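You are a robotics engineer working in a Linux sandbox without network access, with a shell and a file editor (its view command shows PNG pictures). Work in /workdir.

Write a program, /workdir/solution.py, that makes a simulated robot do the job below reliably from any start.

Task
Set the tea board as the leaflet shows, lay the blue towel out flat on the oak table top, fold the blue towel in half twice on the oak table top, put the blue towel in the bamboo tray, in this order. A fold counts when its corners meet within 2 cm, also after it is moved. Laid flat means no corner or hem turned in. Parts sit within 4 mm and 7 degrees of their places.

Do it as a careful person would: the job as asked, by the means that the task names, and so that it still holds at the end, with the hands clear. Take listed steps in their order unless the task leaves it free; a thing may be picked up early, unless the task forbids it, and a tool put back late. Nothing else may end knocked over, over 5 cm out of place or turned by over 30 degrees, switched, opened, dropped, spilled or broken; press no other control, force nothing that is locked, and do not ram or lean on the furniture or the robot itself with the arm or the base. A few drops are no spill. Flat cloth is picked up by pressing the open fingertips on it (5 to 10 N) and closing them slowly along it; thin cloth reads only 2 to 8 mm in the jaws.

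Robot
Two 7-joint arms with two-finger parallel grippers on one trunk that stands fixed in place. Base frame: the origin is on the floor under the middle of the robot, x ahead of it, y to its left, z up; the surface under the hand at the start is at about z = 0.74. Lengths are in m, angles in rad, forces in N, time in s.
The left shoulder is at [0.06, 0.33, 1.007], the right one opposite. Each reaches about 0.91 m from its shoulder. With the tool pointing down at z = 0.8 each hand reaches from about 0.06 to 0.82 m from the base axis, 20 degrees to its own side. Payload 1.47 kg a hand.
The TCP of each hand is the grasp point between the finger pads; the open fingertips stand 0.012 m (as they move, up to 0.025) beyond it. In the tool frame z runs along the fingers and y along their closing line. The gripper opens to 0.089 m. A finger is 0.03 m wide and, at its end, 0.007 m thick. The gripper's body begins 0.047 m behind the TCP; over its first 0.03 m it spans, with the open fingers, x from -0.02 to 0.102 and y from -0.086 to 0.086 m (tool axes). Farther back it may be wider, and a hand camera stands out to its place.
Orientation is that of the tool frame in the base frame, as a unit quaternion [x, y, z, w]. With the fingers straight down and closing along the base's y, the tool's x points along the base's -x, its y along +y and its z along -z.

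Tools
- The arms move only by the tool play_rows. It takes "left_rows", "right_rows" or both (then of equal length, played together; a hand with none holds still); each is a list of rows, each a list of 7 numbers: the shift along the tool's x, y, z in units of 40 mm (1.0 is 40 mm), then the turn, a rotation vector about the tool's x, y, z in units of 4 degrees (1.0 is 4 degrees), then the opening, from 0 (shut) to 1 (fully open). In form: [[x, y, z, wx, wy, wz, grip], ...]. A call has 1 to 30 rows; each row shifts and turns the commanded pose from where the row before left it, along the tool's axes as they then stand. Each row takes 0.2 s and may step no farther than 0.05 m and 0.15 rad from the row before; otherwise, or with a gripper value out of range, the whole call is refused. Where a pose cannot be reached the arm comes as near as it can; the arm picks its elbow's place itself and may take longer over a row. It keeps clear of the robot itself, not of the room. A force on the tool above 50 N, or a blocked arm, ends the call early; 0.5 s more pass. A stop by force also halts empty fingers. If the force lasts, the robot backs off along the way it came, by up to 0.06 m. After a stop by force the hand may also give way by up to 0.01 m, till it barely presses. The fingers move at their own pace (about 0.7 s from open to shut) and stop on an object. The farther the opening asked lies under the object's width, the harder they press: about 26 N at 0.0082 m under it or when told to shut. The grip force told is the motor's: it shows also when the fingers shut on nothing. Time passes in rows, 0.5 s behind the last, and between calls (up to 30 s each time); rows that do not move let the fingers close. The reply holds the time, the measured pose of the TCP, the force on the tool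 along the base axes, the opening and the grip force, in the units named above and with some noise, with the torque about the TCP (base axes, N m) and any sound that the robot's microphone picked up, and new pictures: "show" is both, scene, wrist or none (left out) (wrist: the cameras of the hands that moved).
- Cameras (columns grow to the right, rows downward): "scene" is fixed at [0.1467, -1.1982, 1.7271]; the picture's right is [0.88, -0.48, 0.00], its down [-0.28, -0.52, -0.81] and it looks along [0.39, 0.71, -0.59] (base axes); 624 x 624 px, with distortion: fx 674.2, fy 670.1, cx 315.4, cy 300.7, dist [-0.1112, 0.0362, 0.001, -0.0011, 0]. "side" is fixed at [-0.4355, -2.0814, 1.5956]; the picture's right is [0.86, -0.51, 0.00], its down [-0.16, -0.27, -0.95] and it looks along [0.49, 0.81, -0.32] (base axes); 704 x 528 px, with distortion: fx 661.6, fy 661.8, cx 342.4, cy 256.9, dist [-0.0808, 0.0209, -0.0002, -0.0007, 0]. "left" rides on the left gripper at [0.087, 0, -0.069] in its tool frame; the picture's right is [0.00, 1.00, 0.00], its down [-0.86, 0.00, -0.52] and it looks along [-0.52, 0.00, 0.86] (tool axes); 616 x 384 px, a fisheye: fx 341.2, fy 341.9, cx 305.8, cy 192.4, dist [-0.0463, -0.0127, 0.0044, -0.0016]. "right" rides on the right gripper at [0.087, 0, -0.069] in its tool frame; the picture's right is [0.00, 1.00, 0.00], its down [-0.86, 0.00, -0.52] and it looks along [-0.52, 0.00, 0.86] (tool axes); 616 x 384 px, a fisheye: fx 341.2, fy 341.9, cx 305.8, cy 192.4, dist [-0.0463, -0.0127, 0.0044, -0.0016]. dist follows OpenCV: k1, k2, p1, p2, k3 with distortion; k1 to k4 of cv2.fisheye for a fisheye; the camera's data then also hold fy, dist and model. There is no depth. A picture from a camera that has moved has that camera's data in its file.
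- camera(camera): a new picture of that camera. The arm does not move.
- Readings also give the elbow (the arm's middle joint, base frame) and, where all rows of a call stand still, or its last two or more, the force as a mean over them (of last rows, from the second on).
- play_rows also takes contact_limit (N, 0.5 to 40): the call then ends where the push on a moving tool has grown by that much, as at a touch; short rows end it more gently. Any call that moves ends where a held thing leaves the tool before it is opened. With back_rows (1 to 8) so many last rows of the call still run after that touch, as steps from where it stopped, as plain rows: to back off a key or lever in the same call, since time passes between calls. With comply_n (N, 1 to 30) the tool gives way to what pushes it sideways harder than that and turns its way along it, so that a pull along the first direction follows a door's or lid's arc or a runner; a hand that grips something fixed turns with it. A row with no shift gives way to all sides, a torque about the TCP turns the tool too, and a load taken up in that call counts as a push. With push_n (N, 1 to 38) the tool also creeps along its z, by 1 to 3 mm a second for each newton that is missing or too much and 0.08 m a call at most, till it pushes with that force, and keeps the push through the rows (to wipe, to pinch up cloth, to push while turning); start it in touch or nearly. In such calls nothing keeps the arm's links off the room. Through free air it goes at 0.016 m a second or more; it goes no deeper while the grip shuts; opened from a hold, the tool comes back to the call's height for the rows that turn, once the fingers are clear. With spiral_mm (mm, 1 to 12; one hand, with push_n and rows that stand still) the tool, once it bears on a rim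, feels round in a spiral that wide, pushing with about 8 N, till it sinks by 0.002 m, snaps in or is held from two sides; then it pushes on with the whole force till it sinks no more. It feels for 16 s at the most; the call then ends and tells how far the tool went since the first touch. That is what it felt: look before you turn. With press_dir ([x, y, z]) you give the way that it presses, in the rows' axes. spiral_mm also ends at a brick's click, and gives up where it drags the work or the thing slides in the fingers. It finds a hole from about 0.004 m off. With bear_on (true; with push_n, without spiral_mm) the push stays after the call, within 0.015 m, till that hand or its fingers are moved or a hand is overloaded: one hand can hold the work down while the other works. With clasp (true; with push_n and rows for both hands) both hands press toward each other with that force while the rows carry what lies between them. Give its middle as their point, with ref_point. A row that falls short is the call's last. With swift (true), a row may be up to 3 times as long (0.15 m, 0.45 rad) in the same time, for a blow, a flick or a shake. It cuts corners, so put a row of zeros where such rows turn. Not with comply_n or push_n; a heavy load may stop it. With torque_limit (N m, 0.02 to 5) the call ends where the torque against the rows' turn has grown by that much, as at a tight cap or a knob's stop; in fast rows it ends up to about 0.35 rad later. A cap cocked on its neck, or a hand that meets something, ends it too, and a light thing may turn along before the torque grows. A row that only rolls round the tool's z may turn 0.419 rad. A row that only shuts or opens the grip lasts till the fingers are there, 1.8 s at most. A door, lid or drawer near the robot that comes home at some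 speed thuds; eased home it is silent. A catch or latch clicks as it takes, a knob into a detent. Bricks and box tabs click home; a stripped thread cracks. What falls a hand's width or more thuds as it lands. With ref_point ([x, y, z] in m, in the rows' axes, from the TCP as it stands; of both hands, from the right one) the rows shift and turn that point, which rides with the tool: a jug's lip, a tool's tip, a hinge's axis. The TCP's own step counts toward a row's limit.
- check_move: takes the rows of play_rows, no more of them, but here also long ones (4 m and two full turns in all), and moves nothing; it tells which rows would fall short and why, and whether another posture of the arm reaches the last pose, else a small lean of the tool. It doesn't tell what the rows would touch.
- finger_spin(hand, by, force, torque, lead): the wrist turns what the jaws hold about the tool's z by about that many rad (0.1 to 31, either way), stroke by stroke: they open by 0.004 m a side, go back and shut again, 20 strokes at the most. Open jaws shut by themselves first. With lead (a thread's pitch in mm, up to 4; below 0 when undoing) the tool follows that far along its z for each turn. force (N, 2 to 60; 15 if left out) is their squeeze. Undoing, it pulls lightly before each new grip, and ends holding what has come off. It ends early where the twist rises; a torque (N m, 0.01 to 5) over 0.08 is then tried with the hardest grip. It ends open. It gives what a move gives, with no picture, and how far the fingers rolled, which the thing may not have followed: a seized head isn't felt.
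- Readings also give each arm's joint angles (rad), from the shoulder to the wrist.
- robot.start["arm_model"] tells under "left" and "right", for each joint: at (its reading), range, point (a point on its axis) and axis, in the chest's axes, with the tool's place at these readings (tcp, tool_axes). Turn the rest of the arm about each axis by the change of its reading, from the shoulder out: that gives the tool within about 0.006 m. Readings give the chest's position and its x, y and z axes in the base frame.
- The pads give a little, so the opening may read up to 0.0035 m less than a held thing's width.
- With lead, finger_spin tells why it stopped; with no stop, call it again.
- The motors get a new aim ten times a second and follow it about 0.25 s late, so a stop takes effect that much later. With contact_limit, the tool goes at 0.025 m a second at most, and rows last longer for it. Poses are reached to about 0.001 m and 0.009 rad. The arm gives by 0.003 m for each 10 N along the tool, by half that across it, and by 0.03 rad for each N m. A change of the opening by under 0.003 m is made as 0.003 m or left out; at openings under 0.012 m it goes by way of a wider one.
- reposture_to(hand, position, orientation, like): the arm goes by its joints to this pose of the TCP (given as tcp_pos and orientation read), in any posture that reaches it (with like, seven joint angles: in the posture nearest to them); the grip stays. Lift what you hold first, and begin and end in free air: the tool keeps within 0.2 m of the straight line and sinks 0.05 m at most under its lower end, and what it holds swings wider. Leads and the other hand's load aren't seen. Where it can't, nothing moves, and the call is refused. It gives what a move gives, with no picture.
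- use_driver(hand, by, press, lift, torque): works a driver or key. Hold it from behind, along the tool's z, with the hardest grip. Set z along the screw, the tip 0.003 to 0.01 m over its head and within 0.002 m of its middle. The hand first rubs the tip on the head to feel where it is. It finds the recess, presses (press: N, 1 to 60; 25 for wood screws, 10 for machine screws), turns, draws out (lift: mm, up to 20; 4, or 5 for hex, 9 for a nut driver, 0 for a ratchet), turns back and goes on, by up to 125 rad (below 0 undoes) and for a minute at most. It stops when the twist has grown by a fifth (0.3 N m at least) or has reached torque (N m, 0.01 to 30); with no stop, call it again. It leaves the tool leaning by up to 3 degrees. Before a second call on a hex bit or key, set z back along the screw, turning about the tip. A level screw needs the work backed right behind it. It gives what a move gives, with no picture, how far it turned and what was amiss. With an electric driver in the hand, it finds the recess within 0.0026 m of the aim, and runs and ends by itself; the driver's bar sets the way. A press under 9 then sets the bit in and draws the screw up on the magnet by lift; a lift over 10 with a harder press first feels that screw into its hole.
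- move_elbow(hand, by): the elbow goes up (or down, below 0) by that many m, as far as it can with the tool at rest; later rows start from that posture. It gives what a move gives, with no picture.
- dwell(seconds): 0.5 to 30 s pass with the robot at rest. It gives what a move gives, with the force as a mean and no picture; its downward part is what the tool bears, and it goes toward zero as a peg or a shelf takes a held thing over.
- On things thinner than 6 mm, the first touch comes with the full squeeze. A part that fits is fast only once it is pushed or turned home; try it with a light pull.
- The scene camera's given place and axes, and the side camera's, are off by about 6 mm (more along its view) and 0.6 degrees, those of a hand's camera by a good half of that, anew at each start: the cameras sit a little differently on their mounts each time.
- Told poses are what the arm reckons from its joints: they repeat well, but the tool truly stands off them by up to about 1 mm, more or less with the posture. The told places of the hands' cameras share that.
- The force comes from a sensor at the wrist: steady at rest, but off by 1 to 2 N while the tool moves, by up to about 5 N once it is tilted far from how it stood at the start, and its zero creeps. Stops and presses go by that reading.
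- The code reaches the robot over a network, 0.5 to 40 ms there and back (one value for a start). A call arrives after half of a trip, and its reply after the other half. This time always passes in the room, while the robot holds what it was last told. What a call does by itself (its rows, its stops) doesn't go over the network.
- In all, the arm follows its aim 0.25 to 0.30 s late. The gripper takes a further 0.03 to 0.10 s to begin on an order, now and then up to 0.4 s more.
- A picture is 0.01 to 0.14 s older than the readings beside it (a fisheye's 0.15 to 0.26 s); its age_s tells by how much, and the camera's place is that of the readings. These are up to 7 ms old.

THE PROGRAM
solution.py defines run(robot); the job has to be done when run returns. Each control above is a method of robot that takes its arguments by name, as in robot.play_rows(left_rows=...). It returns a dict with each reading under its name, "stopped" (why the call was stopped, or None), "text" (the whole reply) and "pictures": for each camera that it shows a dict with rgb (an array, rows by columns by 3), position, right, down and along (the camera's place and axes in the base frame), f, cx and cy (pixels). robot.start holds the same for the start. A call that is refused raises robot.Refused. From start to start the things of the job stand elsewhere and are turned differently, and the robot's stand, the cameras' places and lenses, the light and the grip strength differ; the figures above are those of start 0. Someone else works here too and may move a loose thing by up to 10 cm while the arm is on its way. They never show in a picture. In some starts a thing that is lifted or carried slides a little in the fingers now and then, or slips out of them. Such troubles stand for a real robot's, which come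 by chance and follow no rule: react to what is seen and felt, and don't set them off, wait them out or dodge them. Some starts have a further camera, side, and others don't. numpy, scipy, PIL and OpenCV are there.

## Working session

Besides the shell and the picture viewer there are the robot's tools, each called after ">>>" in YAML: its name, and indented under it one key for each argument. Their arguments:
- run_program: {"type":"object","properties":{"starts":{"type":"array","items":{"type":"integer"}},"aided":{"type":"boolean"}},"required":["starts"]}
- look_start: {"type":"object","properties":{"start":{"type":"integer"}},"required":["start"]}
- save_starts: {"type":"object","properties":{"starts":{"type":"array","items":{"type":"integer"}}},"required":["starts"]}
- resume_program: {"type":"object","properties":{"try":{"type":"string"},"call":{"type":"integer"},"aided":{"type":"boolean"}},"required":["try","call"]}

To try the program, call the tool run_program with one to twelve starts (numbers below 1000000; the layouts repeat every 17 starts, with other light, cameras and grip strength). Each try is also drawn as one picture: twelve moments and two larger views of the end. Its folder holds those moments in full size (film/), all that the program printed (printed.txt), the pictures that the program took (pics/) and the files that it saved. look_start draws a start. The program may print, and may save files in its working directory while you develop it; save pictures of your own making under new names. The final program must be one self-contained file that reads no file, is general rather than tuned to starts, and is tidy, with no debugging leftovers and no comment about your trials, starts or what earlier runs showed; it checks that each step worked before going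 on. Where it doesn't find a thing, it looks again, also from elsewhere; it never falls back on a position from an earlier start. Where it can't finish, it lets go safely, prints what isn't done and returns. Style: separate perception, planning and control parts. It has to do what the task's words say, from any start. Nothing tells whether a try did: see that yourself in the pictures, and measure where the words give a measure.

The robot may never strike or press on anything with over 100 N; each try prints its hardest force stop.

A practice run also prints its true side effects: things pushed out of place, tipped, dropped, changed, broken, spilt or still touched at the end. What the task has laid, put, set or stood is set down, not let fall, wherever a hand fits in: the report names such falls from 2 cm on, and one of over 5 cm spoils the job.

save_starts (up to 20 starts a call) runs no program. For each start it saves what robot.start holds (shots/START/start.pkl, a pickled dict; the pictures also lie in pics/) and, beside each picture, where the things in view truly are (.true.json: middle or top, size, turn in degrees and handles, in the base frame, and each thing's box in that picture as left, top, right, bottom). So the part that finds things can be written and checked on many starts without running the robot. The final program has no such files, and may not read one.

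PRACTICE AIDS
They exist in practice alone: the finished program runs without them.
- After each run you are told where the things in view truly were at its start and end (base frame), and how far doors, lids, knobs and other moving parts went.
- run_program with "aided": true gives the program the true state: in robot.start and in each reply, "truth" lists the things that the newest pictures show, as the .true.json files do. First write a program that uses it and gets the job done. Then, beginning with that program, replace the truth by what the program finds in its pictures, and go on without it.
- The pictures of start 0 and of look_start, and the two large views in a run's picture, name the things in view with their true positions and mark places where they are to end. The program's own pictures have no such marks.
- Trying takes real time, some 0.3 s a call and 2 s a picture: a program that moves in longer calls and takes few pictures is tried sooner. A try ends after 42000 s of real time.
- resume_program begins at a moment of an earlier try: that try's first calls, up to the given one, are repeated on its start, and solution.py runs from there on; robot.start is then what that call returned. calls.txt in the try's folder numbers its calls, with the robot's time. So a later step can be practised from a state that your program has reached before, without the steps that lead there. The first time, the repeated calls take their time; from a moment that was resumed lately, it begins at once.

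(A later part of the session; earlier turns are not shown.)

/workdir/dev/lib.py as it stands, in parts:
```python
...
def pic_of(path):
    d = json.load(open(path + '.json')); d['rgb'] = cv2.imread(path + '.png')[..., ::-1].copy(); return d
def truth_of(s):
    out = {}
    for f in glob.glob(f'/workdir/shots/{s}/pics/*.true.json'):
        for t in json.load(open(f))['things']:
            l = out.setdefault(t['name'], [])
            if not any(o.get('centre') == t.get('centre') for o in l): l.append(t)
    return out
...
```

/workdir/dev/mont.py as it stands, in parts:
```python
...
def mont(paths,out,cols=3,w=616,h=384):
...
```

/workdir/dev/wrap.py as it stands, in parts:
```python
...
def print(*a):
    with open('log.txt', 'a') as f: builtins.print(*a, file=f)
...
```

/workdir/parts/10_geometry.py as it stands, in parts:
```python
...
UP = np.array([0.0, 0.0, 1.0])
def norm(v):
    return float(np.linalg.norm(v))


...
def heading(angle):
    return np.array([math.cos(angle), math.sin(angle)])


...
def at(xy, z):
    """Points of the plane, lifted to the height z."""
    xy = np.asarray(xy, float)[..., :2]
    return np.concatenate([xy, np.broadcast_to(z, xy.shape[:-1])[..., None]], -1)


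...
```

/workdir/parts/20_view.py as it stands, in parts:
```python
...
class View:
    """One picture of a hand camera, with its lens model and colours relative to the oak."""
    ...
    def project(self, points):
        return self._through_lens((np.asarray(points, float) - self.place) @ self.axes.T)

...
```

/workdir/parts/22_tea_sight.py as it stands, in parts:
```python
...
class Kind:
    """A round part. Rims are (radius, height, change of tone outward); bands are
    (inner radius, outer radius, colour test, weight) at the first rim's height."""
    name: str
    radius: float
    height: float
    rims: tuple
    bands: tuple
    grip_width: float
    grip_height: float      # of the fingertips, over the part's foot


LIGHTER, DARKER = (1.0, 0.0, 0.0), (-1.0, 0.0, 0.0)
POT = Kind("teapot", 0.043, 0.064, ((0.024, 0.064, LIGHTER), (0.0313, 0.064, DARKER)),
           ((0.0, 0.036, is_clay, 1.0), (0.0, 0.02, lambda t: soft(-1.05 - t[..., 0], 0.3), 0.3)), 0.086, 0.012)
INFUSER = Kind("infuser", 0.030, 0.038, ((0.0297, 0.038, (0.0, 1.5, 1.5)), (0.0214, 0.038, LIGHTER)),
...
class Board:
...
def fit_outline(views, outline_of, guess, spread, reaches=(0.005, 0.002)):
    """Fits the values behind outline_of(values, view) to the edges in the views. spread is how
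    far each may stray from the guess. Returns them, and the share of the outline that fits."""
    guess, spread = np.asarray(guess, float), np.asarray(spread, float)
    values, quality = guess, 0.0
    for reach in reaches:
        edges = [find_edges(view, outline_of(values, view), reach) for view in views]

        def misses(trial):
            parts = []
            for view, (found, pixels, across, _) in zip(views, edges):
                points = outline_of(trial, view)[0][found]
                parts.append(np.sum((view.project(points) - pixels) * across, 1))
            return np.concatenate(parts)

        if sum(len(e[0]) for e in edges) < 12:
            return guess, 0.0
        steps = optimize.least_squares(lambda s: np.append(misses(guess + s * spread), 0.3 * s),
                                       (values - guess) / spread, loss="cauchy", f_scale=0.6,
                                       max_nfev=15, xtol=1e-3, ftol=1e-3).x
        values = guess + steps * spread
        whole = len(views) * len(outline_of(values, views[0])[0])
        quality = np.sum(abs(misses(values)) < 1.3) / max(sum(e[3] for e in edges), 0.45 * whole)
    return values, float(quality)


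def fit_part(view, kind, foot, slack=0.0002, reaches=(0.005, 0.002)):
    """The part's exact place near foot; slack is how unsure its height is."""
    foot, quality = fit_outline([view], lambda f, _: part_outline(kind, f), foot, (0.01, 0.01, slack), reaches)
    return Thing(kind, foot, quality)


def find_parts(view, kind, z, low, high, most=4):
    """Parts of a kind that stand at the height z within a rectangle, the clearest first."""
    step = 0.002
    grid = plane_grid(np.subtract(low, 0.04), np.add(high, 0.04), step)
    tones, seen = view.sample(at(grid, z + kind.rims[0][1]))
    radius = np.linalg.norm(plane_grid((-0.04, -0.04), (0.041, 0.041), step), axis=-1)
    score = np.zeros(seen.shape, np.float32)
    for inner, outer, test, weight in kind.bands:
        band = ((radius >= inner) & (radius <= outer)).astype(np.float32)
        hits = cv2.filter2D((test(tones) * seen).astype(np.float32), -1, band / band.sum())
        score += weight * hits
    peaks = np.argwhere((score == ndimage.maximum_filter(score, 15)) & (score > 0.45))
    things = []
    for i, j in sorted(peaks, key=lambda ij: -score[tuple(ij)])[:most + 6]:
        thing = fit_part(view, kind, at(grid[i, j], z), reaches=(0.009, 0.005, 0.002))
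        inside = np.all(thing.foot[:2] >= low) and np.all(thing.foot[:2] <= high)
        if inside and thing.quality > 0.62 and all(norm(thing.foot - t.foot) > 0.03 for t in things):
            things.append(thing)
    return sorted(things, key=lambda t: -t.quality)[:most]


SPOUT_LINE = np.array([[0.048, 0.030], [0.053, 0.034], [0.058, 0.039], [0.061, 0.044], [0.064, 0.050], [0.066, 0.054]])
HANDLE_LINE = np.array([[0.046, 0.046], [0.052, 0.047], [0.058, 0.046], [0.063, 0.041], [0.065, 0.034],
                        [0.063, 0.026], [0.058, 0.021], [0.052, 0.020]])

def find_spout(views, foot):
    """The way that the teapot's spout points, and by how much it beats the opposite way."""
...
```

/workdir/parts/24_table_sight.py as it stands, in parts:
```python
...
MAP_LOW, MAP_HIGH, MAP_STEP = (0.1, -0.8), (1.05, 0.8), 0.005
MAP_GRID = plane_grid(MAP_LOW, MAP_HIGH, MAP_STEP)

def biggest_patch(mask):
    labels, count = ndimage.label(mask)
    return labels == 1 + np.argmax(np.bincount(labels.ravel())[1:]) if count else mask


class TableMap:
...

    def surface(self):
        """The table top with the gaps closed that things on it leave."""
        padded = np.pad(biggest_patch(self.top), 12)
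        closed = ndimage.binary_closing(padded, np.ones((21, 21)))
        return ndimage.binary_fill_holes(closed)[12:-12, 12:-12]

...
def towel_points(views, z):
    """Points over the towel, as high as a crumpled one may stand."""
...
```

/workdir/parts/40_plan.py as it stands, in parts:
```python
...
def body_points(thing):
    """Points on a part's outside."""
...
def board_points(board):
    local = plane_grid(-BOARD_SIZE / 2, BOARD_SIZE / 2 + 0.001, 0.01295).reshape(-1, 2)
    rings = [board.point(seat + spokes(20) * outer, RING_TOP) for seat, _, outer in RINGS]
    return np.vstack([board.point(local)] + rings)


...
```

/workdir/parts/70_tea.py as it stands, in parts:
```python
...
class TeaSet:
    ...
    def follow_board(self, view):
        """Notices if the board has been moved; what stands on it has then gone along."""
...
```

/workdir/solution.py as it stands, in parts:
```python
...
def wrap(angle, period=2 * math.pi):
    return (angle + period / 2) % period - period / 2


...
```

```bash
cd /workdir && cat parts/60_station.py parts/70_tea.py; cat dev/wrap.py dev/exp2.py dev/lib.py dev/mont.py
```

```text
# ---------------------------------------------------------------- the robot at its table

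class Unfinished(Exception):
    """A step that could not be done."""


class Station:
    """The arms, their cameras and what is known of the table."""

    TRAVEL = 0.2            # height over the table at which an empty hand is above everything

    def __init__(self, robot):
        self.robot = robot
        self.arms = Arms(robot)
        self.mounts = {"left": np.zeros(6), "right": np.zeros(6)}
        self.z = 0.74
        self.table = TableMap()

    def view(self, hand):
        picture = self.robot.camera(camera=hand)["pictures"][hand]
        return View(picture, self.arms.opening(hand), self.mounts[hand])

    def travel(self, hand, pose, opening=None, rest=0, ceiling=None):
        """Moves an empty hand to a pose, by way of a height that clears the things on the table."""
        here, level = self.arms.pose(hand), self.z + (ceiling or self.TRAVEL)
        far = norm(pose.p[:2] - here.p[:2]) > 0.02 or abs(pose.yaw - here.yaw) > 0.2
        way = []
        if far and here.p[2] < level - 0.005:
            way.append(here.at_height(level))
        if far and pose.p[2] < level - 0.005:
            way.append(pose.at_height(level))
        return self.arms.go(hand, *way, pose, opening=opening, rest=rest, speed=0.24)

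    def look_from(self, hand, pose, opening=None, ceiling=None):
        self.travel(hand, pose, opening, rest=2, ceiling=ceiling)
        return self.view(hand)

    def park(self, hand):
        side = 1 if hand == "left" else -1
        place = np.array([0.33, 0.42 * side, self.z + 0.3])
        self.travel(hand, Pose(place, float(np.clip(self.arms.pose(hand).yaw, *yaw_range(hand, place)))))


# ---------------------------------------------------------------- the job: the tea set

class TeaSet:
    """As the leaflet shows: the teapot in the big ring, with its spout to the left when seen
    from it toward the cups; then the infuser in it, the lid on that, and a cup in each small ring."""

    HAND = "right"
    LOOKOUTS = ((0.41, 0.02), (0.41, -0.36), (0.3, -0.2), (0.5, 0.22), (0.48, -0.55), (0.3, 0.2), (0.55, -0.15))
    FOOT_OVER_BOARD = {POT: 0.0, INFUSER: 0.029, LID: 0.061, CUP: 0.0}
    TRIES = 5

    def __init__(self, station):
        self.station, self.arms = station, station.arms
        self.board = None
        self.loose, self.placed = [], []
        self.towel = np.zeros((0, 3))

    def run(self):
        self.station.park(OTHER[self.HAND])
        views = self.find_board()
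        self.calibrate()
        for view in views:
            view.remount(self.station.mounts[self.HAND])
        self.survey(views)
        for kind in (POT, INFUSER, LID):
            self.set_part(kind, POT_SEAT)
        for seat in sorted(CUP_SEATS, key=lambda seat: -self.board.point(seat)[0]):
            self.set_part(CUP, seat)

    # -- finding things

    def lookout(self, index):
        pose = looking_at(at(self.LOOKOUTS[index], self.station.z), 0.43, 0.0, 0.42)
        return self.station.look_from(self.HAND, pose, MAX_OPENING)

    def find_board(self):
        views = []
        for index in range(len(self.LOOKOUTS)):
            views.append(self.lookout(index))
            found = [find_board(view, self.station.z, MAP_LOW, MAP_HIGH, self.free_rings()) for view in views[-2:]]
            found = [board for board in found if board]
            if found and index > 0:
                self.board = max(found, key=lambda board: board.quality)
                return views
        raise Unfinished("the tea board was not found")

    def calibrate(self):
        """Looks at the board from all round, to learn how the camera sits on the hand."""
        for _ in range(3):
            stands = ((0.0, 0.27, 0.0), (-1.57, 0.24, 0.3), (-3.14, 0.3, 0.6), (-4.6, 0.24, 0.1))
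            views = [self.station.look_from(self.HAND, looking_at(self.board.point((0, 0)), far, yaw, tilt), ceiling=0.12)
                     for yaw, far, tilt in stands]
            mount, board = calibrate(views, self.board)
            if board.quality > 0.7:
                self.station.mounts[self.HAND], self.board = mount, board
                self.station.z = float(board.middle[2])
                return
            self.find_board()
        raise Unfinished("the tea board could not be measured")

    def survey(self, views=(), wanted=None):
        """Finds the loose parts afresh, from more places as long as some are missing."""
        views = list(views)
        for index in range(len(self.LOOKOUTS)):
            if index >= len(views):
                views.append(self.lookout(index))
            if index == 0:
                self.loose = []
            self.station.table.add(views[index], self.station.z)
            self.follow_board(views[index])
            self.note_parts(views[index])
            kinds = [thing.kind for thing in self.loose + self.placed]
            if index > 0 and all(kinds.count(kind) >= (4 if kind is CUP else 1) for kind in self.FOOT_OVER_BOARD):
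                break
        self.towel = towel_points(views, self.station.z)
        for pot in (thing for thing in self.loose if thing.kind is POT):
            pot.spout, _ = find_spout(views, pot.foot)

    def note_parts(self, view):
        surface = ndimage.binary_dilation(self.station.table.surface(), np.ones((9, 9)))
        for kind in self.FOOT_OVER_BOARD:
            wanted = (4 if kind is CUP else 1) - sum(thing.kind is kind for thing in self.placed)
            things = [thing for thing in self.loose if thing.kind is kind]
            for thing in find_parts(view, kind, self.station.z, MAP_LOW, MAP_HIGH, 6) if wanted else []:
                if self.over_board(thing.foot):
                    thing = fit_part(view, kind, view.slide_to(thing.foot + kind.height * UP, thing.foot[2]
                                     + BOARD_TOP + kind.height) - kind.height * UP)
                cell = tuple(np.round((thing.foot[:2] - MAP_LOW) / MAP_STEP).astype(int))
                if surface[cell] and all(norm((thing.foot - other.foot)[:2]) > 0.03 for other in self.placed):
                    thing.quality -= 0.3 * norm(thing.foot[:2] - view.place[:2])
                    things.append(thing)
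            kept = []
            for thing in sorted(things, key=lambda thing: -thing.quality):
                if len(kept) < wanted and all(norm(thing.foot - other.foot) > 0.03 for other in kept):
                    kept.append(thing)
            self.loose = [thing for thing in self.loose if thing.kind is not kind] + kept

    def over_board(self, place):
        return bool(np.all(abs(turned(place[:2] - self.board.middle[:2], -self.board.yaw)) < BOARD_SIZE / 2))

    def free_rings(self, but=None):
        """The rings that nothing hides, leaving out the one at the place but."""
        hidden = [thing.foot for thing in self.placed] + ([] if but is None else [but])
        return [ring for ring in RINGS if all(norm((self.board.point(ring[0]) - h)[:2]) > 0.02 for h in hidden)]

    def follow_board(self, view):
        """Notices if the board has been moved; what stands on it has then gone along."""
        rings = self.free_rings()
        here = fit_board([view], self.board, rings)
        found = None if here.quality > 0.55 else find_board(view, self.station.z, MAP_LOW, MAP_HIGH, rings)
        if found is None or found.quality < here.quality + 0.2:
            return False
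        found.yaw = self.board.yaw + wrap(found.yaw - self.board.yaw, math.pi)
        for thing in self.placed:
            local = turned(thing.foot[:2] - self.board.middle[:2], -self.board.yaw)
            thing.foot = at(found.point(local), thing.foot[2])
            thing.spout += found.yaw - self.board.yaw
        self.board = found
        return True

    def clutter(self, but=None):
        things = [body_points(thing) for thing in self.loose + self.placed if thing is not but]
        return np.vstack(things + [board_points(self.board), self.towel, self.station.table.backdrop(self.station.z)])

    def seat_of(self, kind, local):
        if kind in (INFUSER, LID):
            return at(self.placed[-1].foot, self.board.point(local)[2] + self.FOOT_OVER_BOARD[kind])
        return self.board.point(local)

    # -- moving them

    def set_part(self, kind, local):
        for _ in range(self.TRIES):
            things = [thing for thing in self.loose if thing.kind is kind]
            if things:
                thing = min(things, key=lambda thing: norm(thing.foot - self.board.point(local)))
                if self.take_and_set(thing, local):
                    self.loose.remove(thing)
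                    self.placed.append(thing)
                    return
                if thing.quality > 0:
                    continue
            self.survey()
        raise Unfinished(f"the {kind.name} is not in its place")

    def take_and_set(self, thing, local):
        """One try. If it fails, thing.quality tells whether the thing's place is still known."""
        kind, spout = thing.kind, self.board.yaw + math.pi / 2
        if kind is POT and not self.measure_pot(thing):
            return False
        take, put = plan_grip(self.HAND, thing, self.seat_of(kind, local), spout, self.clutter(but=thing),
                              self.arms.pose(self.HAND).yaw)
        if not (self.aim(thing, take) and self.grip(thing, take)):
            return False
        if kind is POT:
            put = take + (put - take) + wrap(spout - thing.spout - (put - take))
        if not (self.carry(thing, self.seat_of(kind, local), put) and self.lower(thing, local, put)):
            thing.quality = 0.0
            self.let_go(kind)
            return False
        self.let_go(kind)
        return self.is_seated(thing, local, put)

    def hover(self, thing, yaw):
        above = 0.05 if thing.kind is not LID else 0.04
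        pose = Pose(thing.foot + UP * (thing.kind.height + above + 0.025), yaw)
        return self.station.look_from(self.HAND, pose, approach_opening(thing.kind), ceiling=0.15)

    def refind(self, thing, view):
        """Measures a part anew, if it is still near where it was."""
        found = fit_part(view, thing.kind, thing.foot)
        if found.quality < 0.7:
            near = find_parts(view, thing.kind, thing.foot[2], thing.foot[:2] - 0.12, thing.foot[:2] + 0.12)
            others = [other for other in self.loose + self.placed if other is not thing and other.kind is thing.kind]
            near = [t for t in near if all(norm((t.foot - other.foot)[:2]) > 0.025 for other in others)]
            found = min(near, key=lambda t: norm(t.foot - thing.foot), default=None)
        thing.quality = found.quality if found else 0.0
        if found:
            thing.foot = at(found.foot, thing.foot[2])
        return found is not None

    def measure_pot(self, pot):
        """Tells the spout from the handle, from the side."""
        for _ in range(3):
            low, high = yaw_range(self.HAND, pot.foot)
            yaws = [yaw for yaw in wrap(pot.spout) + math.pi * np.arange(-2.5, 2) if low <= yaw <= high]
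            yaw = min(yaws, key=lambda yaw: abs(yaw - self.arms.pose(self.HAND).yaw))
            view = self.station.look_from(self.HAND, looking_at(pot.foot + 0.04 * UP, 0.22, yaw, -0.15), ceiling=0.15)
            if not self.refind(pot, view):
                return False
            pot.spout, margin = find_spout([view], pot.foot)
            if margin > 0.08 and abs(wrap(pot.spout - yaw - math.pi / 2, math.pi)) < 0.7:
                return True
        return False

    def aim(self, thing, yaw):
        """Looks from just above; False if the part is no longer where the grip was planned for."""
        before = thing.foot
        return self.refind(thing, self.hover(thing, yaw)) and norm(thing.foot - before) < 0.012

    def grip(self, thing, yaw):
        kind = thing.kind
        pose = holding(kind, thing.foot, yaw)
        over = pose.shifted(UP * (kind.height - kind.grip_height + 0.004))
        self.arms.go(self.HAND, over, rest=1, speed=0.15)
        reached = self.arms.go(self.HAND, pose, speed=0.025, contact_limit=7)
        if reached or self.arms.pose(self.HAND).p[2] < pose.p[2] + 0.004:
            self.arms.jaws({self.HAND: max(0.0, kind.grip_width - 0.012)})
            if self.holds(kind):
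                return True
        self.let_go(kind)
        return False

    def holds(self, kind):
        return abs(self.arms.opening(self.HAND) - kind.grip_width + 0.001) < 0.005

    def carry(self, thing, seat, yaw):
        """Brings a held part to just over its seat; False if it was lost on the way."""
        kind, start = thing.kind, self.arms.pose(self.HAND)
        clutter = self.clutter(but=thing)
        radius = 0.08 if kind is POT else max(kind.radius, kind.grip_width / 2 + 0.013) + 0.007
        rise = {INFUSER: 0.044, LID: 0.016}.get(kind, 0.014)
        way = plan_carry(thing.foot, seat + rise * UP, radius, clutter, self.station.table.surface())
        lengths = np.cumsum([0.0] + [norm((b - a)[:2]) for a, b in zip(way, way[1:])])
        shares = np.clip(lengths / max(lengths[-1], 1e-6), 0, 1) if lengths[-1] > 0.01 else np.minimum(range(len(way)), 1)
        poses = [holding(kind, foot, start.yaw + share * (yaw - start.yaw)) for foot, share in zip(way, shares)]
        poses = keep_clear(poses, kind.grip_width, clutter)
        poses.append(holding(kind, seat + rise * UP, yaw))
        return self.arms.go(self.HAND, *poses, speed=0.16, rest=2) and self.holds(kind)

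    def lower(self, thing, local, yaw):
        """Lowers a held part onto its seat, going by a last look at both."""
        kind, hand = thing.kind, self.HAND
        view, here = self.station.view(hand), self.arms.pose(hand)
        foot = here.p - holding(kind, np.zeros(3), yaw).p
        if kind is not POT:
            seen = fit_part(view, kind, foot, slack=0.004, reaches=(0.007, 0.004, 0.002))
            foot = seen.foot if seen.quality > 0.6 else foot
        if kind in (POT, CUP):
            board = fit_board([view], self.board, self.free_rings(but=foot))
            print("   lower: board", np.round((board.point(local) - self.board.point(local)) * 1000, 1), round(board.quality, 2))
        seat = self.seat_of(kind, local)
        print("   lower: in hand", np.round((foot - here.p + holding(kind, np.zeros(3), yaw).p) * 1000, 1))
        goal = Pose(here.p + seat - foot, yaw)
        self.arms.go(hand, goal.at_height(here.p[2] - 0.002), rest=1, speed=0.05)
        self.arms.go(hand, goal.shifted(-0.004 * UP), speed=0.02, contact_limit=4)
        print("   lower: ended", np.round((self.arms.pose(hand).p - goal.p) * 1000, 1))
        thing.foot = seat
        thing.spout = self.board.yaw + math.pi / 2
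        return self.holds(kind)

    def let_go(self, kind):
        self.arms.jaws({self.HAND: approach_opening(kind)})
        here = self.arms.pose(self.HAND)
        self.arms.go(self.HAND, here.shifted(UP * (kind.height - kind.grip_height + 0.01)), speed=0.1)

    def is_seated(self, thing, local, yaw):
        view, seat = self.hover(thing, yaw), self.seat_of(thing.kind, local)
        if not self.refind(thing, view):
            return False
        free = fit_part(view, thing.kind, thing.foot, slack=0.01)
        print("   seated:", thing.kind.name, np.round((thing.foot - seat) * 1000, 1), round(thing.quality, 2), "dz", round(1000 * (free.foot[2] - seat[2]), 1))
        if thing.kind is POT:
            print("   spout", np.degrees(wrap(find_spout([view], thing.foot)[0] - thing.spout, math.pi)))
        return norm((thing.foot - seat)[:2]) < 0.0035


import os, time, json, pickle, glob as _glob, traceback, builtins
T0 = time.time()
START = int(os.getcwd().split('start')[-1].split('_')[0]) if 'start' in os.getcwd() else -1
np.set_printoptions(suppress=True, precision=4, linewidth=200)
def print(*a):
    with open('log.txt', 'a') as f: builtins.print(*a, file=f)
class Spy:
    def __init__(s, robot):
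        s.r = robot; s.start = robot.start; s.Refused = robot.Refused; s.n = 0; s.last = robot.start; s.truth = robot.start.get('truth'); s.station = None
    def __getattr__(s, name):
        def call(**kw):
            s.n += 1
            r = getattr(s.r, name)(**kw)
            if r.get('truth'): s.truth = r['truth']
            who = [f.name for f in traceback.extract_stack()[:-1] if f.name not in ('call', 'play', 'move', 'go', '<module>', 'run', '<listcomp>')][-3:]
            if name == 'camera':
                f = sorted(_glob.glob('pics/*.png'))[-1]
                h = kw['camera']
                json.dump({'opening': s.last.get(h + '_opening'), 'truth': r.get('truth'), 'who': who, 'call': s.n,
                           'mount': list(s.station.mounts[h]) if s.station and h in s.station.mounts else None, 'z': s.station.z if s.station else 0.74}, open(f[:-4] + '.meta', 'w'))
                with open('trace.txt', 'a') as o: o.write('%d camera %s %s\n' % (s.n, f, '/'.join(who)))
            elif 'time' in r:
                s.last = r
                line = '%d t=%.1f real=%.0f %s %s' % (s.n, r['time'], time.time() - T0, '/'.join(who), (r['stopped'] or '')[:110])
                for h in ('left', 'right'):
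                    if h + '_rows' in kw or kw.get('hand') == h:
                        line += ' | %s %s F%s op%.4f ff%.0f q7 %.2f' % (h[0], r[h + '_tcp_pos'], r[h + '_force'], r[h + '_opening'], r[h + '_finger_force'], r[h + '_joint angles'][6])
                extra = [l for l in r['text'].split('\n') if not l.startswith(('left_', 'right_', 'chest', 'time', 'left joints', 'right joints', 'stopped'))]
                if extra: line += ' !! ' + ' '.join(extra)[:200]
                t = s.towel()
                if t and getattr(s, 'cloth', False): line += '\n        towel %s open %.2f top %.3f' % (t['own_corners'], t['lies_open'], t['top_z'])
                with open('trace.txt', 'a') as o: o.write(line + '\n')
            return r
        return call
    def towel(s):
        for t in s.truth or []:
            if 'towel' in t['name']: return t
def run(robot):
    spy = Spy(robot); st = Station(spy); spy.station = st
    tea = TeaSet(st)
    try:
        tea.run()
        st.look_from('right', looking_at(tea.board.point((0, 0)), 0.33, -math.pi))
    except Exception as e:
        print(traceback.format_exc()); builtins.print('FAILED', repr(e))
    print('mount', st.mounts['right'] * 1000, st.z, 'real', time.time() - T0)
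import glob, json, pickle, sys
for f in sorted(glob.glob('/workdir/parts/*.py')): exec(compile(open(f).read(), f, 'exec'))
def pic_of(path):
    d = json.load(open(path + '.json')); d['rgb'] = cv2.imread(path + '.png')[..., ::-1].copy(); return d
def truth_of(s):
    out = {}
    for f in glob.glob(f'/workdir/shots/{s}/pics/*.true.json'):
        for t in json.load(open(f))['things']:
            l = out.setdefault(t['name'], [])
            if not any(o.get('centre') == t.get('centre') for o in l): l.append(t)
    return out
sys.path.insert(0, '/workdir/dev')
from mont import mont
import cv2,numpy as np,sys
def mont(paths,out,cols=3,w=616,h=384):
    ims=[]
    for p in paths:
        i=cv2.imread(p) if isinstance(p,str) else p
        s=min(w/i.shape[1],h/i.shape[0]); i=cv2.resize(i,None,fx=s,fy=s,interpolation=cv2.INTER_CUBIC if s>1 else cv2.INTER_AREA)
        c=np.zeros((h,w,3),np.uint8); c[:i.shape[0],:i.shape[1]]=i[:h,:w]
        if isinstance(p,str): cv2.putText(c,p.split('/')[-1][:-4],(4,14),0,0.5,(0,255,255),1)
        ims.append(c)
    while len(ims)%cols: ims.append(np.zeros_like(ims[0]))
    cv2.imwrite(out,np.vstack([np.hstack(ims[i:i+cols]) for i in range(0,len(ims),cols)]))
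if __name__=='__main__':
    mont(sys.argv[4:],'/tmp/a.png',int(sys.argv[1]),int(sys.argv[2]),int(sys.argv[3]))
```

```bash
cd /workdir && cat /tmp/t.py; ls runs/004_start*/pics | head -80; ls runs; cat shots/0/pics/000_scene.true.json | head -c 3000
```

```text
exec(open('/workdir/dev/lib.py').read())
import time
class Fake: 
    start=pickle.load(open('shots/0/start.pkl','rb'))
st=Station(Fake()); tea=TeaSet(st)
vs=[View(pic_of(f'runs/002_start0/pics/{n}_right'),.089) for n in ('000','013')]
tea.board=find_board(vs[0],0.74,MAP_LOW,MAP_HIGH); print(tea.board)
t=time.time(); tea.survey(vs); print(time.time()-t); [print(x.kind.name,x.foot.round(3),round(x.quality,2),x.spout) for x in tea.loose]
for th in tea.loose:
    t=time.time(); seat=tea.board.point(POT_SEAT if th.kind is not CUP else CUP_SEATS[0]); c=tea.clutter(but=th)
    print(th.kind.name,plan_grip('right',th,seat,tea.board.yaw+1.57,c,-4.6),np.round(plan_carry(th.foot,seat+0.014*UP,0.04,c,st.table.surface()),3).tolist(),time.time()-t)
for i in range(7): print(looking_at(at(tea.LOOKOUTS[i],0.74),0.43,0,0.42).p)
for yaw,far,tilt in ((0.0, 0.27, 0.0), (-1.57, 0.24, 0.3), (-3.14, 0.3, 0.6), (-4.6, 0.24, 0.1)):
    q=looking_at(tea.board.point((0,0)),far,yaw,tilt); print(q.p,arm_stretch('right',q),hand_room(q,.089,tea.clutter()))
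print(arm_stretch('right',Pose(np.array([0.653, -0.3788, 0.9378]),0,np.array([-0.5,0]))))
runs/004_start0/pics:
000_left.json
000_left.png
000_right.json
000_right.png
000_scene.json
000_scene.png
000_side.json
000_side.png
001_right.json
001_right.png
003_right.json
003_right.png
004_right.json
004_right.png
007_right.json
007_right.png
008_right.json
008_right.png
010_right.json
010_right.png
011_right.json
011_right.png
014_right.json
014_right.png
015_right.json
015_right.png
017_right.json
017_right.png
018_right.json
018_right.png
021_right.json
021_right.png
022_right.json
022_right.png
024_right.json
024_right.png
025_right.json
025_right.png
028_right.json
028_right.png

runs/004_start1/pics:
000_left.json
000_left.png
000_right.json
000_right.png
000_scene.json
000_scene.png
000_side.json
000_side.png
001_right.json
001_right.png
003_right.json
003_right.png
004_right.json
004_right.png
007_right.json
007_right.png
008_right.json
008_right.png
010_right.json
010_right.png
011_right.json
011_right.png
014_right.json
014_right.png
015_right.json
015_right.png
017_right.json
017_right.png
018_right.json
018_right.png
021_right.json
021_right.png
022_right.json
022_right.png
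024_right.json
024_right.png
025_right.json
002_start0
003_start4
004_start0
004_start1
004_start13
005_start1
005_start10
005_start11
005_start14
005_start16
005_start2
005_start3
005_start4
005_start5
005_start6
005_start7
005_start8
{"time_s": 0.0, "things": [{"name": "tea board", "centre": [0.66, -0.407, 0.748], "size": [0.26, 0.156, 0.017], "yaw": -89.0, "tilt": 0, "foot_top_z": [0.74, 0.757], "box": [289, 364, 425, 477]}, {"name": "clay teapot", "centre": [0.502, -0.495, 0.772], "size": [0.086, 0.142, 0.064], "yaw": 179.0, "tilt": 0, "foot_top_z": [0.74, 0.804], "box": [278, 436, 328, 492]}, {"name": "tea infuser", "centre": [0.403, -0.421, 0.759], "size": [0.059, 0.059, 0.038], "yaw": -100.0, "tilt": 0, "foot_top_z": [0.74, 0.778], "box": [218, 445, 251, 480]}, {"name": "teapot lid", "centre": [0.495, -0.362, 0.756], "size": [0.058, 0.058, 0.032], "yaw": -91.0, "tilt": 0, "foot_top_z": [0.74, 0.772], "box": [253, 417, 283, 441]}, {"name": "tea cup", "centre": [0.496, -0.182, 0.76], "size": [0.048, 0.048, 0.041], "yaw": 107.0, "tilt": 0, "foot_top_z": [0.74, 0.781], "box": [220, 355, 243, 381]}, {"name": "tea cup", "centre": [0.408, -0.296, 0.76], "size": [0.048, 0.048, 0.041], "yaw": 3.0, "tilt": 0, "foot_top_z": [0.74, 0.781], "box": [199, 402, 225, 431]}, {"name": "tea cup", "centre": [0.609, -0.19, 0.76], "size": [0.048, 0.048, 0.041], "yaw": 135.0, "tilt": 0, "foot_top_z": [0.74, 0.781], "box": [270, 341, 293, 367]}, {"name": "tea cup", "centre": [0.499, -0.28, 0.76], "size": [0.048, 0.048, 0.041], "yaw": -60.0, "tilt": 0, "foot_top_z": [0.74, 0.781], "box": [240, 383, 264, 410]}, {"name": "blue towel", "centre": [0.584, -0.027, 0.759], "corners": [[0.489, 0.03, 0.752], [0.52, -0.092, 0.778], [0.669, -0.056, 0.745], [0.605, 0.104, 0.741]], "top_z": 0.8, "own_corners":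 [[0.627, 0.016, 0.748], [0.61, -0.097, 0.741], [0.575, -0.031, 0.787], [0.605, 0.104, 0.741]], "lies_open": 0.29, "box": [195, 294, 281, 345]}, {"name": "oak table top", "top": [0.665, -0.09, 0.74], "size": [1.01, 0.64], "yaw": -90.0}, {"name": "cloth tray", "top": [0.48, 0.26, 0.745], "size": [0.195, 0.195], "yaw": -90.0}, {"name": "bamboo tray", "centre": [0.48, 0.26, 0.751], "size": [0.205, 0.205, 0.022], "yaw": -90.0, "tilt": 0, "foot_top_z": [0.74, 0.762], "box": [112, 242, 212, 307]}, {"name": "tea set leaflet", "centre": [0.87, -0.343, 0.873], "size": [0.42, 0.193, 0.265], "yaw": -87.0, "tilt": 0, "foot_top_z": [0.74, 1.005], "box": [332, 212, 532, 445]}]}
```

View /workdir/start0/pics/000_scene.png

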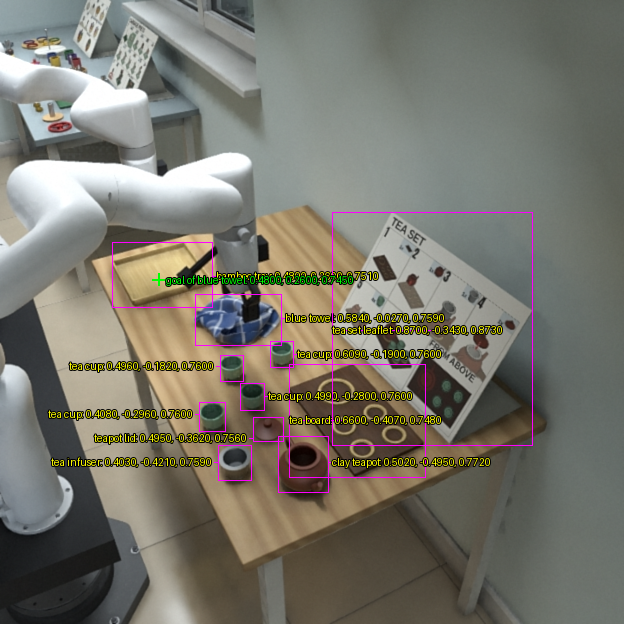

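```bash
cd /workdir && cat > /tmp/t2.py <<'EOF'
exec(open('/workdir/dev/lib.py').read())
ims=[]
for s in (0,1,13):
    T=truth_of(s); pot=T['clay teapot'][0]
    foot=np.array(pot['centre'][:2]+[0.74])
    for f in sorted(glob.glob(f'runs/004_start{s}/pics/*_right.png')):
        v=View(pic_of(f[:-4]),.089)
        px=v.project(foot+0.03*UP)
        if not(60<px[0]<556 and 50<px[1]<330): continue
        th=fit_part(v,POT,foot,reaches=(0.009,0.005,0.002))
        if th.quality<0.6: continue
        sp,m=find_spout([v],th.foot)
        print(s,f[-13:],pot['yaw'],round(np.degrees(sp)),round(m,3),round(th.quality,2),np.round((th.foot-foot)*1000,1),'dist',round(norm(v.place-foot),2))
        im=v.rgb[...,::-1].astype(np.uint8).copy(); k=4
        r=int(0.085/norm(v.place-foot)*345)
        x0,y0=int(px[0]-r),int(px[1]-r)
        im=cv2.warpAffine(im,np.array([[150/r,0,-x0*150/r],[0,150/r,-y0*150/r]]),(300,300),flags=cv2.INTER_CUBIC)
        a=math.radians(pot['yaw']+90)
        for line,c in ((SPOUT_LINE,(0,255,0)),(HANDLE_LINE*[-1,1],(255,255,0))):
            for p in v.project(th.foot+at(line[:,:1]*heading(a),line[:,1])):
                cv2.circle(im,(int((p[0]-x0)*150/r),int((p[1]-y0)*150/r)),2,c,-1)
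        cv2.putText(im,f'{s} {f[-13:-10]}',(4,14),0,0.5,(0,255,255),1)
        ims.append(im)
mont(ims[:20],'/tmp/a.png',5,300,300)
EOF
python3 /tmp/t2.py
```

```text
0 000_right.png 179.0 90 0.06 0.75 [-0.9 -2.4 -0.3] dist 0.41
0 004_right.png 179.0 -90 0.172 0.69 [-0.7 -0.1 -0. ] dist 0.34
0 007_right.png 179.0 -89 0.168 0.67 [-0.6 -3.3 -0. ] dist 0.34
0 008_right.png 179.0 -92 0.007 0.9 [-2.  -2.1  2.3] dist 0.23
0 010_right.png 179.0 -91 0.015 0.92 [ 2.1 -1.9  3.5] dist 0.23
0 011_right.png 179.0 -92 0.127 0.77 [1.  0.7 3.5] dist 0.22
0 014_right.png 179.0 -92 0.132 0.84 [ 1.3 -1.9  1.5] dist 0.22
0 015_right.png 179.0 91 0.013 0.62 [-1.1  1.1  3.3] dist 0.27
0 017_right.png 179.0 90 0.043 0.65 [-0.2 -0.6  2. ] dist 0.27
0 018_right.png 179.0 -92 0.237 0.78 [-1.1 -0.1  2.7] dist 0.22
0 021_right.png 179.0 -93 0.27 0.76 [ 1.8 -2.5  0. ] dist 0.22
0 022_right.png 179.0 -93 0.364 0.69 [-5.1  1.2 -0.1] dist 0.31
1 000_right.png 97.0 -174 0.183 0.7 [-3.  -3.6 -4.2] dist 0.38
1 001_right.png 97.0 -175 0.3 0.76 [-1.1 -2.2  5.5] dist 0.37
1 003_right.png 97.0 -175 0.308 0.74 [-3.6 -2.7  0.2] dist 0.37
1 008_right.png 97.0 -173 0.026 0.99 [-3.2  1.3  3.5] dist 0.23
1 010_right.png 97.0 -173 0.036 1.0 [-1.5  2.9  3.5] dist 0.23
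1 011_right.png 97.0 -176 0.102 0.71 [-2.3  4.5  1.2] dist 0.22
1 014_right.png 97.0 -175 0.176 0.67 [-1.9  2.9  0. ] dist 0.22
1 015_right.png 97.0 -172 0.099 0.73 [-4.1  3.1 -0. ] dist 0.27
1 017_right.png 97.0 -173 0.076 0.76 [-3.4  2.3  1.3] dist 0.27
1 018_right.png 97.0 168 0.011 0.67 [-2.  -0.7 -0.6] dist 0.22
1 021_right.png 97.0 167 0.001 0.61 [ 0.8 -1.2 -1. ] dist 0.22
1 025_right.png 97.0 -169 0.137 0.63 [-0.6 -2.   0. ] dist 0.28
1 028_right.png 97.0 -170 0.137 0.64 [-0.9 -2.   0. ] dist 0.28
13 000_right.png 136.0 -136 0.3 0.7 [-6.8 -8.1 -0.1] dist 0.52
13 008_right.png 136.0 46 0.026 0.86 [-4.1  0.6  3.2] dist 0.23
13 011_right.png 136.0 46 0.019 0.89 [-4.4  0.5  3.5] dist 0.23
13 012_right.png 136.0 -136 0.18 0.7 [-4.7  2.9  0.1] dist 0.22
13 014_right.png 136.0 -136 0.212 0.74 [-4.3  2.3  0.2] dist 0.22
13 015_right.png 136.0 48 0.019 0.67 [-7.6 -1.4  0.6] dist 0.27
13 018_right.png 136.0 48 0.019 0.69 [-7.4 -0.4  2.1] dist 0.27
13 021_right.png 136.0 -136 0.206 0.66 [-6.7 -3.5 -0.4] dist 0.22
13 022_right.png 136.0 -136 0.146 0.67 [-2.9 -8.6 -1.6] dist 0.3
13 025_right.png 136.0 -137 0.181 0.67 [-4.3 -7.9 -0.7] dist 0.3
13 026_right.png 136.0 -135 0.244 0.75 [-3.1 -3.3  4.6] dist 0.3
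13 028_right.png 136.0 -135 0.276 0.78 [-4.1 -4.8  4.4] dist 0.3
```

View /tmp/a.png

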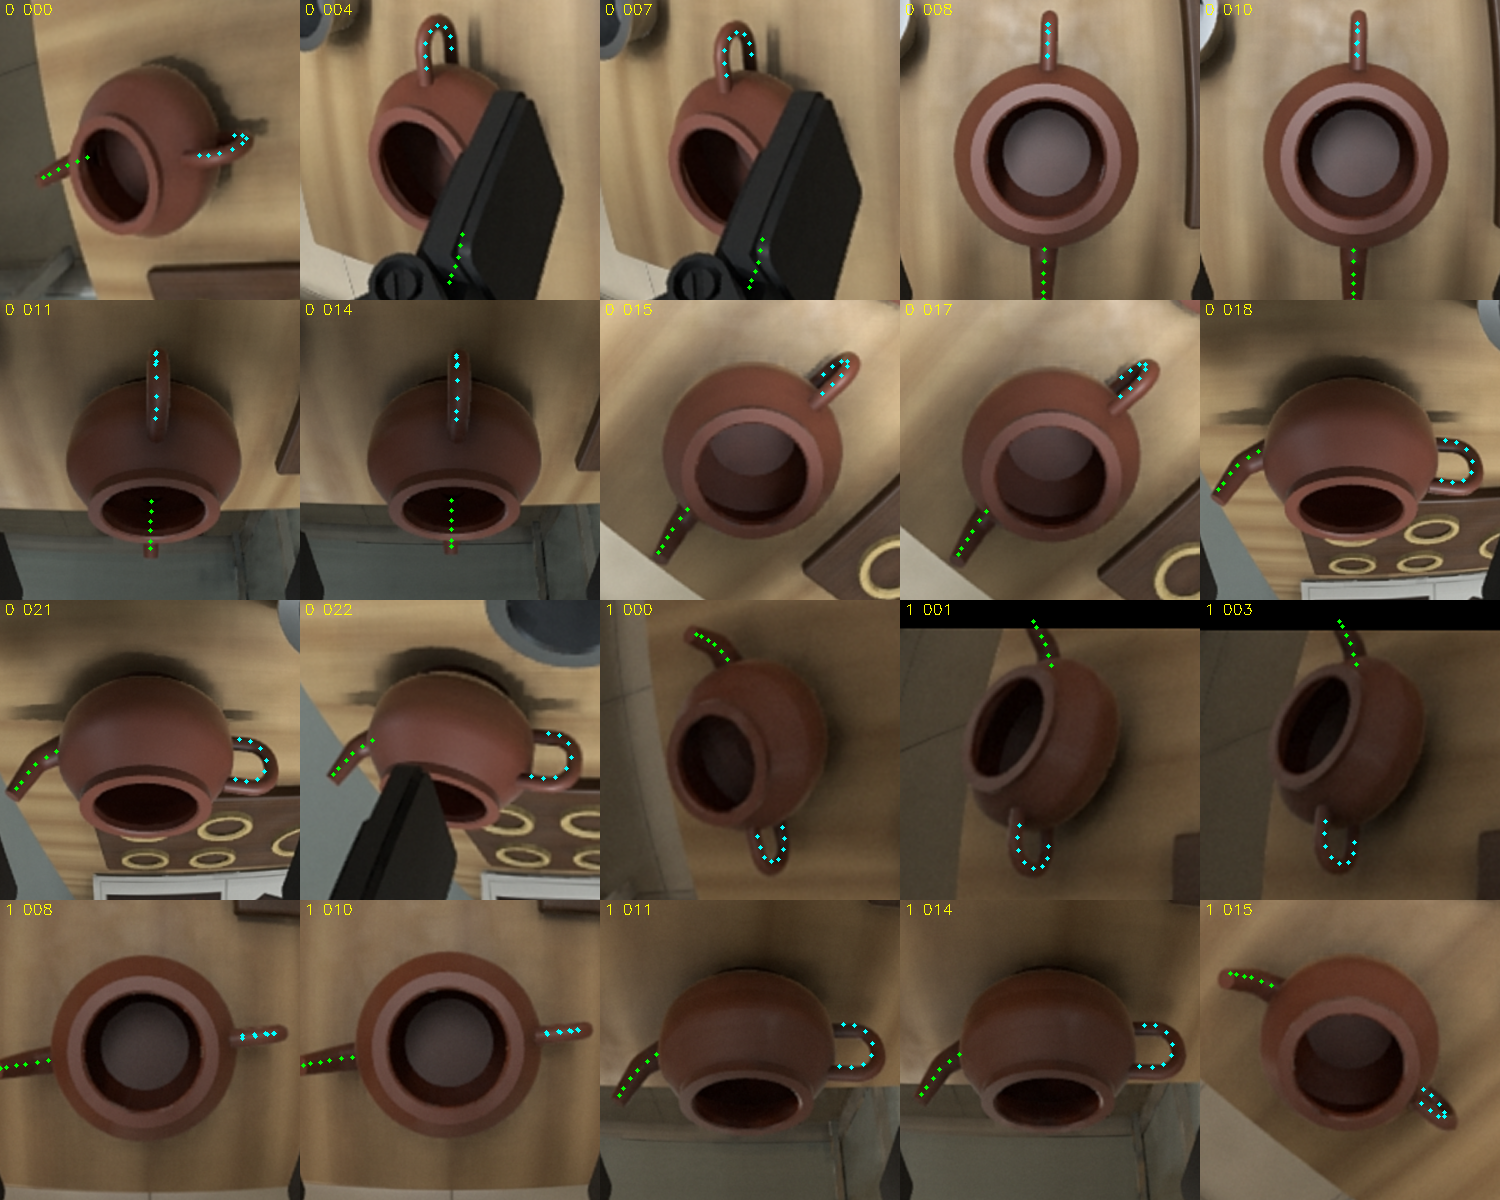

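```bash
cd /workdir && python3 - <<'EOF'
import re
p='parts/22_tea_sight.py'; s=open(p).read()
s=s.replace("""    values, quality = guess, 0.0
    for reach in reaches:""","""    values, steps, quality = guess, np.zeros(len(guess)), 0.0
    for reach in reaches:""")
s=s.replace("""        steps = optimize.least_squares(lambda s: np.append(misses(guess + s * spread), 0.3 * s),
                                       (values - guess) / spread, loss="cauchy", f_scale=0.6,
                                       max_nfev=15, xtol=1e-3, ftol=1e-3).x""","""        steps = optimize.least_squares(lambda s: np.append(misses(guess + s * spread), 0.3 * s), steps,
                                       loss="cauchy", f_scale=0.6, max_nfev=15, xtol=1e-3, ftol=1e-3).x""")
s=s.replace("slack=0.0002","slack=0.0")
s=s.replace("((0.024, 0.064, LIGHTER), (0.0313, 0.064, DARKER))","((0.0245, 0.064, LIGHTER), (0.0319, 0.064, DARKER))")
s=s.replace("""[[0.046, 0.046], [0.052, 0.047], [0.058, 0.046], [0.063, 0.041], [0.065, 0.034],
                        [0.063, 0.026], [0.058, 0.021], [0.052, 0.020]]""","""[[0.046, 0.049], [0.052, 0.050], [0.059, 0.049], [0.065, 0.044], [0.068, 0.036],
                        [0.066, 0.027], [0.059, 0.021], [0.052, 0.020]]""")
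open(p,'w').write(s)
p='parts/24_table_sight.py'; s=open(p).read()
s=s.replace('''    def surface(self):''','''    def add_under(self, points):
        """Counts in the table under something that stands on it."""
        covered = np.zeros_like(self.top)
        covered[map_cells(points)] = True
        self.top |= ndimage.binary_dilation(covered, np.ones((5, 5)))

    def surface(self):''')
s=s.replace('''def biggest_patch(mask):''','''def map_cells(points):
    cells = np.round((np.asarray(points)[..., :2] - MAP_LOW) / MAP_STEP).astype(int)
    return tuple(np.moveaxis(np.clip(cells, 0, np.array(MAP_GRID.shape[:2]) - 1), -1, 0))


def biggest_patch(mask):''')
open(p,'w').write(s)
p='parts/70_tea.py'; s=open(p).read()
s=s.replace("""            self.follow_board(views[index])
            self.note_parts""","""            self.follow_board(views[index])
            self.station.table.add_under(board_points(self.board))
            self.note_parts""")
s=s.replace("""        self.towel = towel_points(views, self.station.z)
""","""        self.towel = towel_points(views, self.station.z)
        self.station.table.add_under(np.vstack([self.towel] + [body_points(thing) for thing in self.loose]))
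""")
s=s.replace("""                cell = tuple(np.round((thing.foot[:2] - MAP_LOW) / MAP_STEP).astype(int))
                if surface[cell] and""","""                if surface[map_cells(thing.foot)] and""")
open(p,'w').write(s)
EOF
python3 /tmp/t.py; python3 /tmp/t2.py | awk '{print $1,$2,$3,$4,$5,$6}' | tr '\n' ';'
```

```text
Board(middle=array([ 0.65994591, -0.4095898 ,  0.74      ]), yaw=np.float64(4.726292528494306), quality=0.8461538461538461)
1.430027723312378
teapot [ 0.501 -0.497  0.74 ] 0.66 1.5533430342749535
infuser [ 0.398 -0.422  0.74 ] 0.79 0.0
lid [ 0.491 -0.361  0.74 ] 0.98 0.0
cup [ 0.495 -0.279  0.74 ] 0.99 0.0
cup [ 0.403 -0.295  0.74 ] 0.98 0.0
cup [ 0.494 -0.184  0.74 ] 0.97 0.0
cup [ 0.606 -0.188  0.74 ] 0.95 0.0
teapot (np.float64(-1.5882496193148397), np.float64(-3.128485432275074)) [[0.501, -0.497, 0.751], [0.525, -0.425, 0.751], [0.525, -0.425, 0.768], [0.659, -0.341, 0.768]] 0.12328290939331055
infuser (np.float64(-4.537856055185257), np.float64(-4.537856055185257)) [[0.398, -0.422, 0.783], [0.55, -0.35, 0.783], [0.55, -0.35, 0.768], [0.659, -0.341, 0.768]] 0.19978070259094238
lid (np.float64(-4.537856055185257), np.float64(-4.537856055185257)) [[0.491, -0.361, 0.751], [0.525, -0.35, 0.751], [0.525, -0.35, 0.768], [0.659, -0.341, 0.768]] 0.18694376945495605
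cup (np.float64(-4.537856055185257), np.float64(-4.537856055185257)) [[0.495, -0.279, 0.751], [0.525, -0.3, 0.751], [0.525, -0.3, 0.768], [0.624, -0.433, 0.768]] 0.18213605880737305
cup (np.float64(-4.537856055185257), np.float64(-4.537856055185257)) [[0.403, -0.295, 0.783], [0.55, -0.4, 0.783], [0.55, -0.4, 0.768], [0.624, -0.433, 0.768]] 0.20739293098449707
cup (np.float64(-4.537856055185257), np.float64(-4.537856055185257)) [[0.494, -0.184, 0.751], [0.55, -0.225, 0.751], [0.55, -0.225, 0.768], [0.624, -0.433, 0.768]] 0.260040283203125
cup (np.float64(-4.537856055185257), np.float64(-4.537856055185257)) [[0.606, -0.188, 0.751], [0.6, -0.225, 0.751], [0.6, -0.225, 0.768], [0.624, -0.433, 0.768]] 0.24772095680236816
[0.40982702 0.02       1.06842942]
[ 0.40982702 -0.36        1.06842942]
[ 0.29982702 -0.2         1.06842942]
[0.49982702 0.22       1.06842942]
[ 0.47982702 -0.55        1.06842942]
[0.29982702 0.2        1.06842942]
[ 0.54982702 -0.15        1.06842942]
[ 0.6081292  -0.4095898   0.91458134] 0.5022570861226135 0.1
[ 0.65995043 -0.41526454  0.89349264] 0.5594398293793473 0.08164151550447657
[ 0.60911291 -0.40967076  0.94538811] 0.3680382149623642 0.1
[ 0.6624748  -0.43199615  0.8917996 ] 0.5441521874936007 0.0716274314375767
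0.671994859419689
0 000_right.png 179.0 89 0.146 0.74;0 004_right.png 179.0 -90 0.181 0.67;0 007_right.png 179.0 -90 0.166 0.65;0 008_right.png 179.0 88 0.012 0.9;0 010_right.png 179.0 89 0.005 0.92;0 011_right.png 179.0 -92 0.132 0.75;0 014_right.png 179.0 -92 0.128 0.83;0 017_right.png 179.0 90 0.019 0.62;0 018_right.png 179.0 -90 0.326 0.78;0 021_right.png 179.0 -91 0.321 0.73;0 022_right.png 179.0 -92 0.362 0.69;1 001_right.png 97.0 -173 0.293 0.75;1 003_right.png 97.0 -173 0.308 0.76;1 008_right.png 97.0 -173 0.019 0.99;1 010_right.png 97.0 -173 0.023 1.0;1 011_right.png 97.0 -175 0.158 0.7;1 014_right.png 97.0 -174 0.21 0.6;1 015_right.png 97.0 -172 0.132 0.64;1 017_right.png 97.0 -173 0.132 0.74;13 000_right.png 136.0 -135 0.31 0.69;13 008_right.png 136.0 46 0.023 0.86;13 011_right.png 136.0 46 0.019 0.89;13 012_right.png 136.0 -134 0.163 0.61;13 014_right.png 136.0 -135 0.209 0.66;13 015_right.png 136.0 -135 0.09 0.61;13 018_right.png 136.0 -135 0.08 0.66;13 025_right.png 136.0 -136 0.242 0.6;13 026_right.png 136.0 -134 0.278 0.75;13 028_right.png 136.0 -134 0.32 0.78;
```

```bash
cd /workdir && python3 - <<'EOF'
p='parts/22_tea_sight.py'; s=open(p).read()
s=s.replace("""    grip_height: float      # of the fingertips, over the part's foot
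""","""    grip_height: float      # of the fingertips, over the part's foot
    fits: float = 0.65      # the share of the rims that has to be seen
""")
s=s.replace("0.3)), 0.086, 0.012)","0.3)), 0.086, 0.012, 0.5)")
s=s.replace("if inside and thing.quality > 0.62 and","if inside and thing.quality > kind.fits and")
open(p,'w').write(s)
p='parts/70_tea.py'; s=open(p).read()
s=s.replace("if found.quality < 0.7:\n            near","if found.quality < thing.kind.fits + 0.05:\n            near")
open(p,'w').write(s)
EOF
cat > build.sh <<'EOF'
#!/bin/bash
# usage: build.sh dev/expN.py
cd /workdir && cat parts/*.py dev/wrap.py "$@" > solution.py && python3 -c "import ast;ast.parse(open('solution.py').read())" && wc -l solution.py
EOF
chmod +x build.sh; ./build.sh dev/exp2.py
```

```text
1071 solution.py
```

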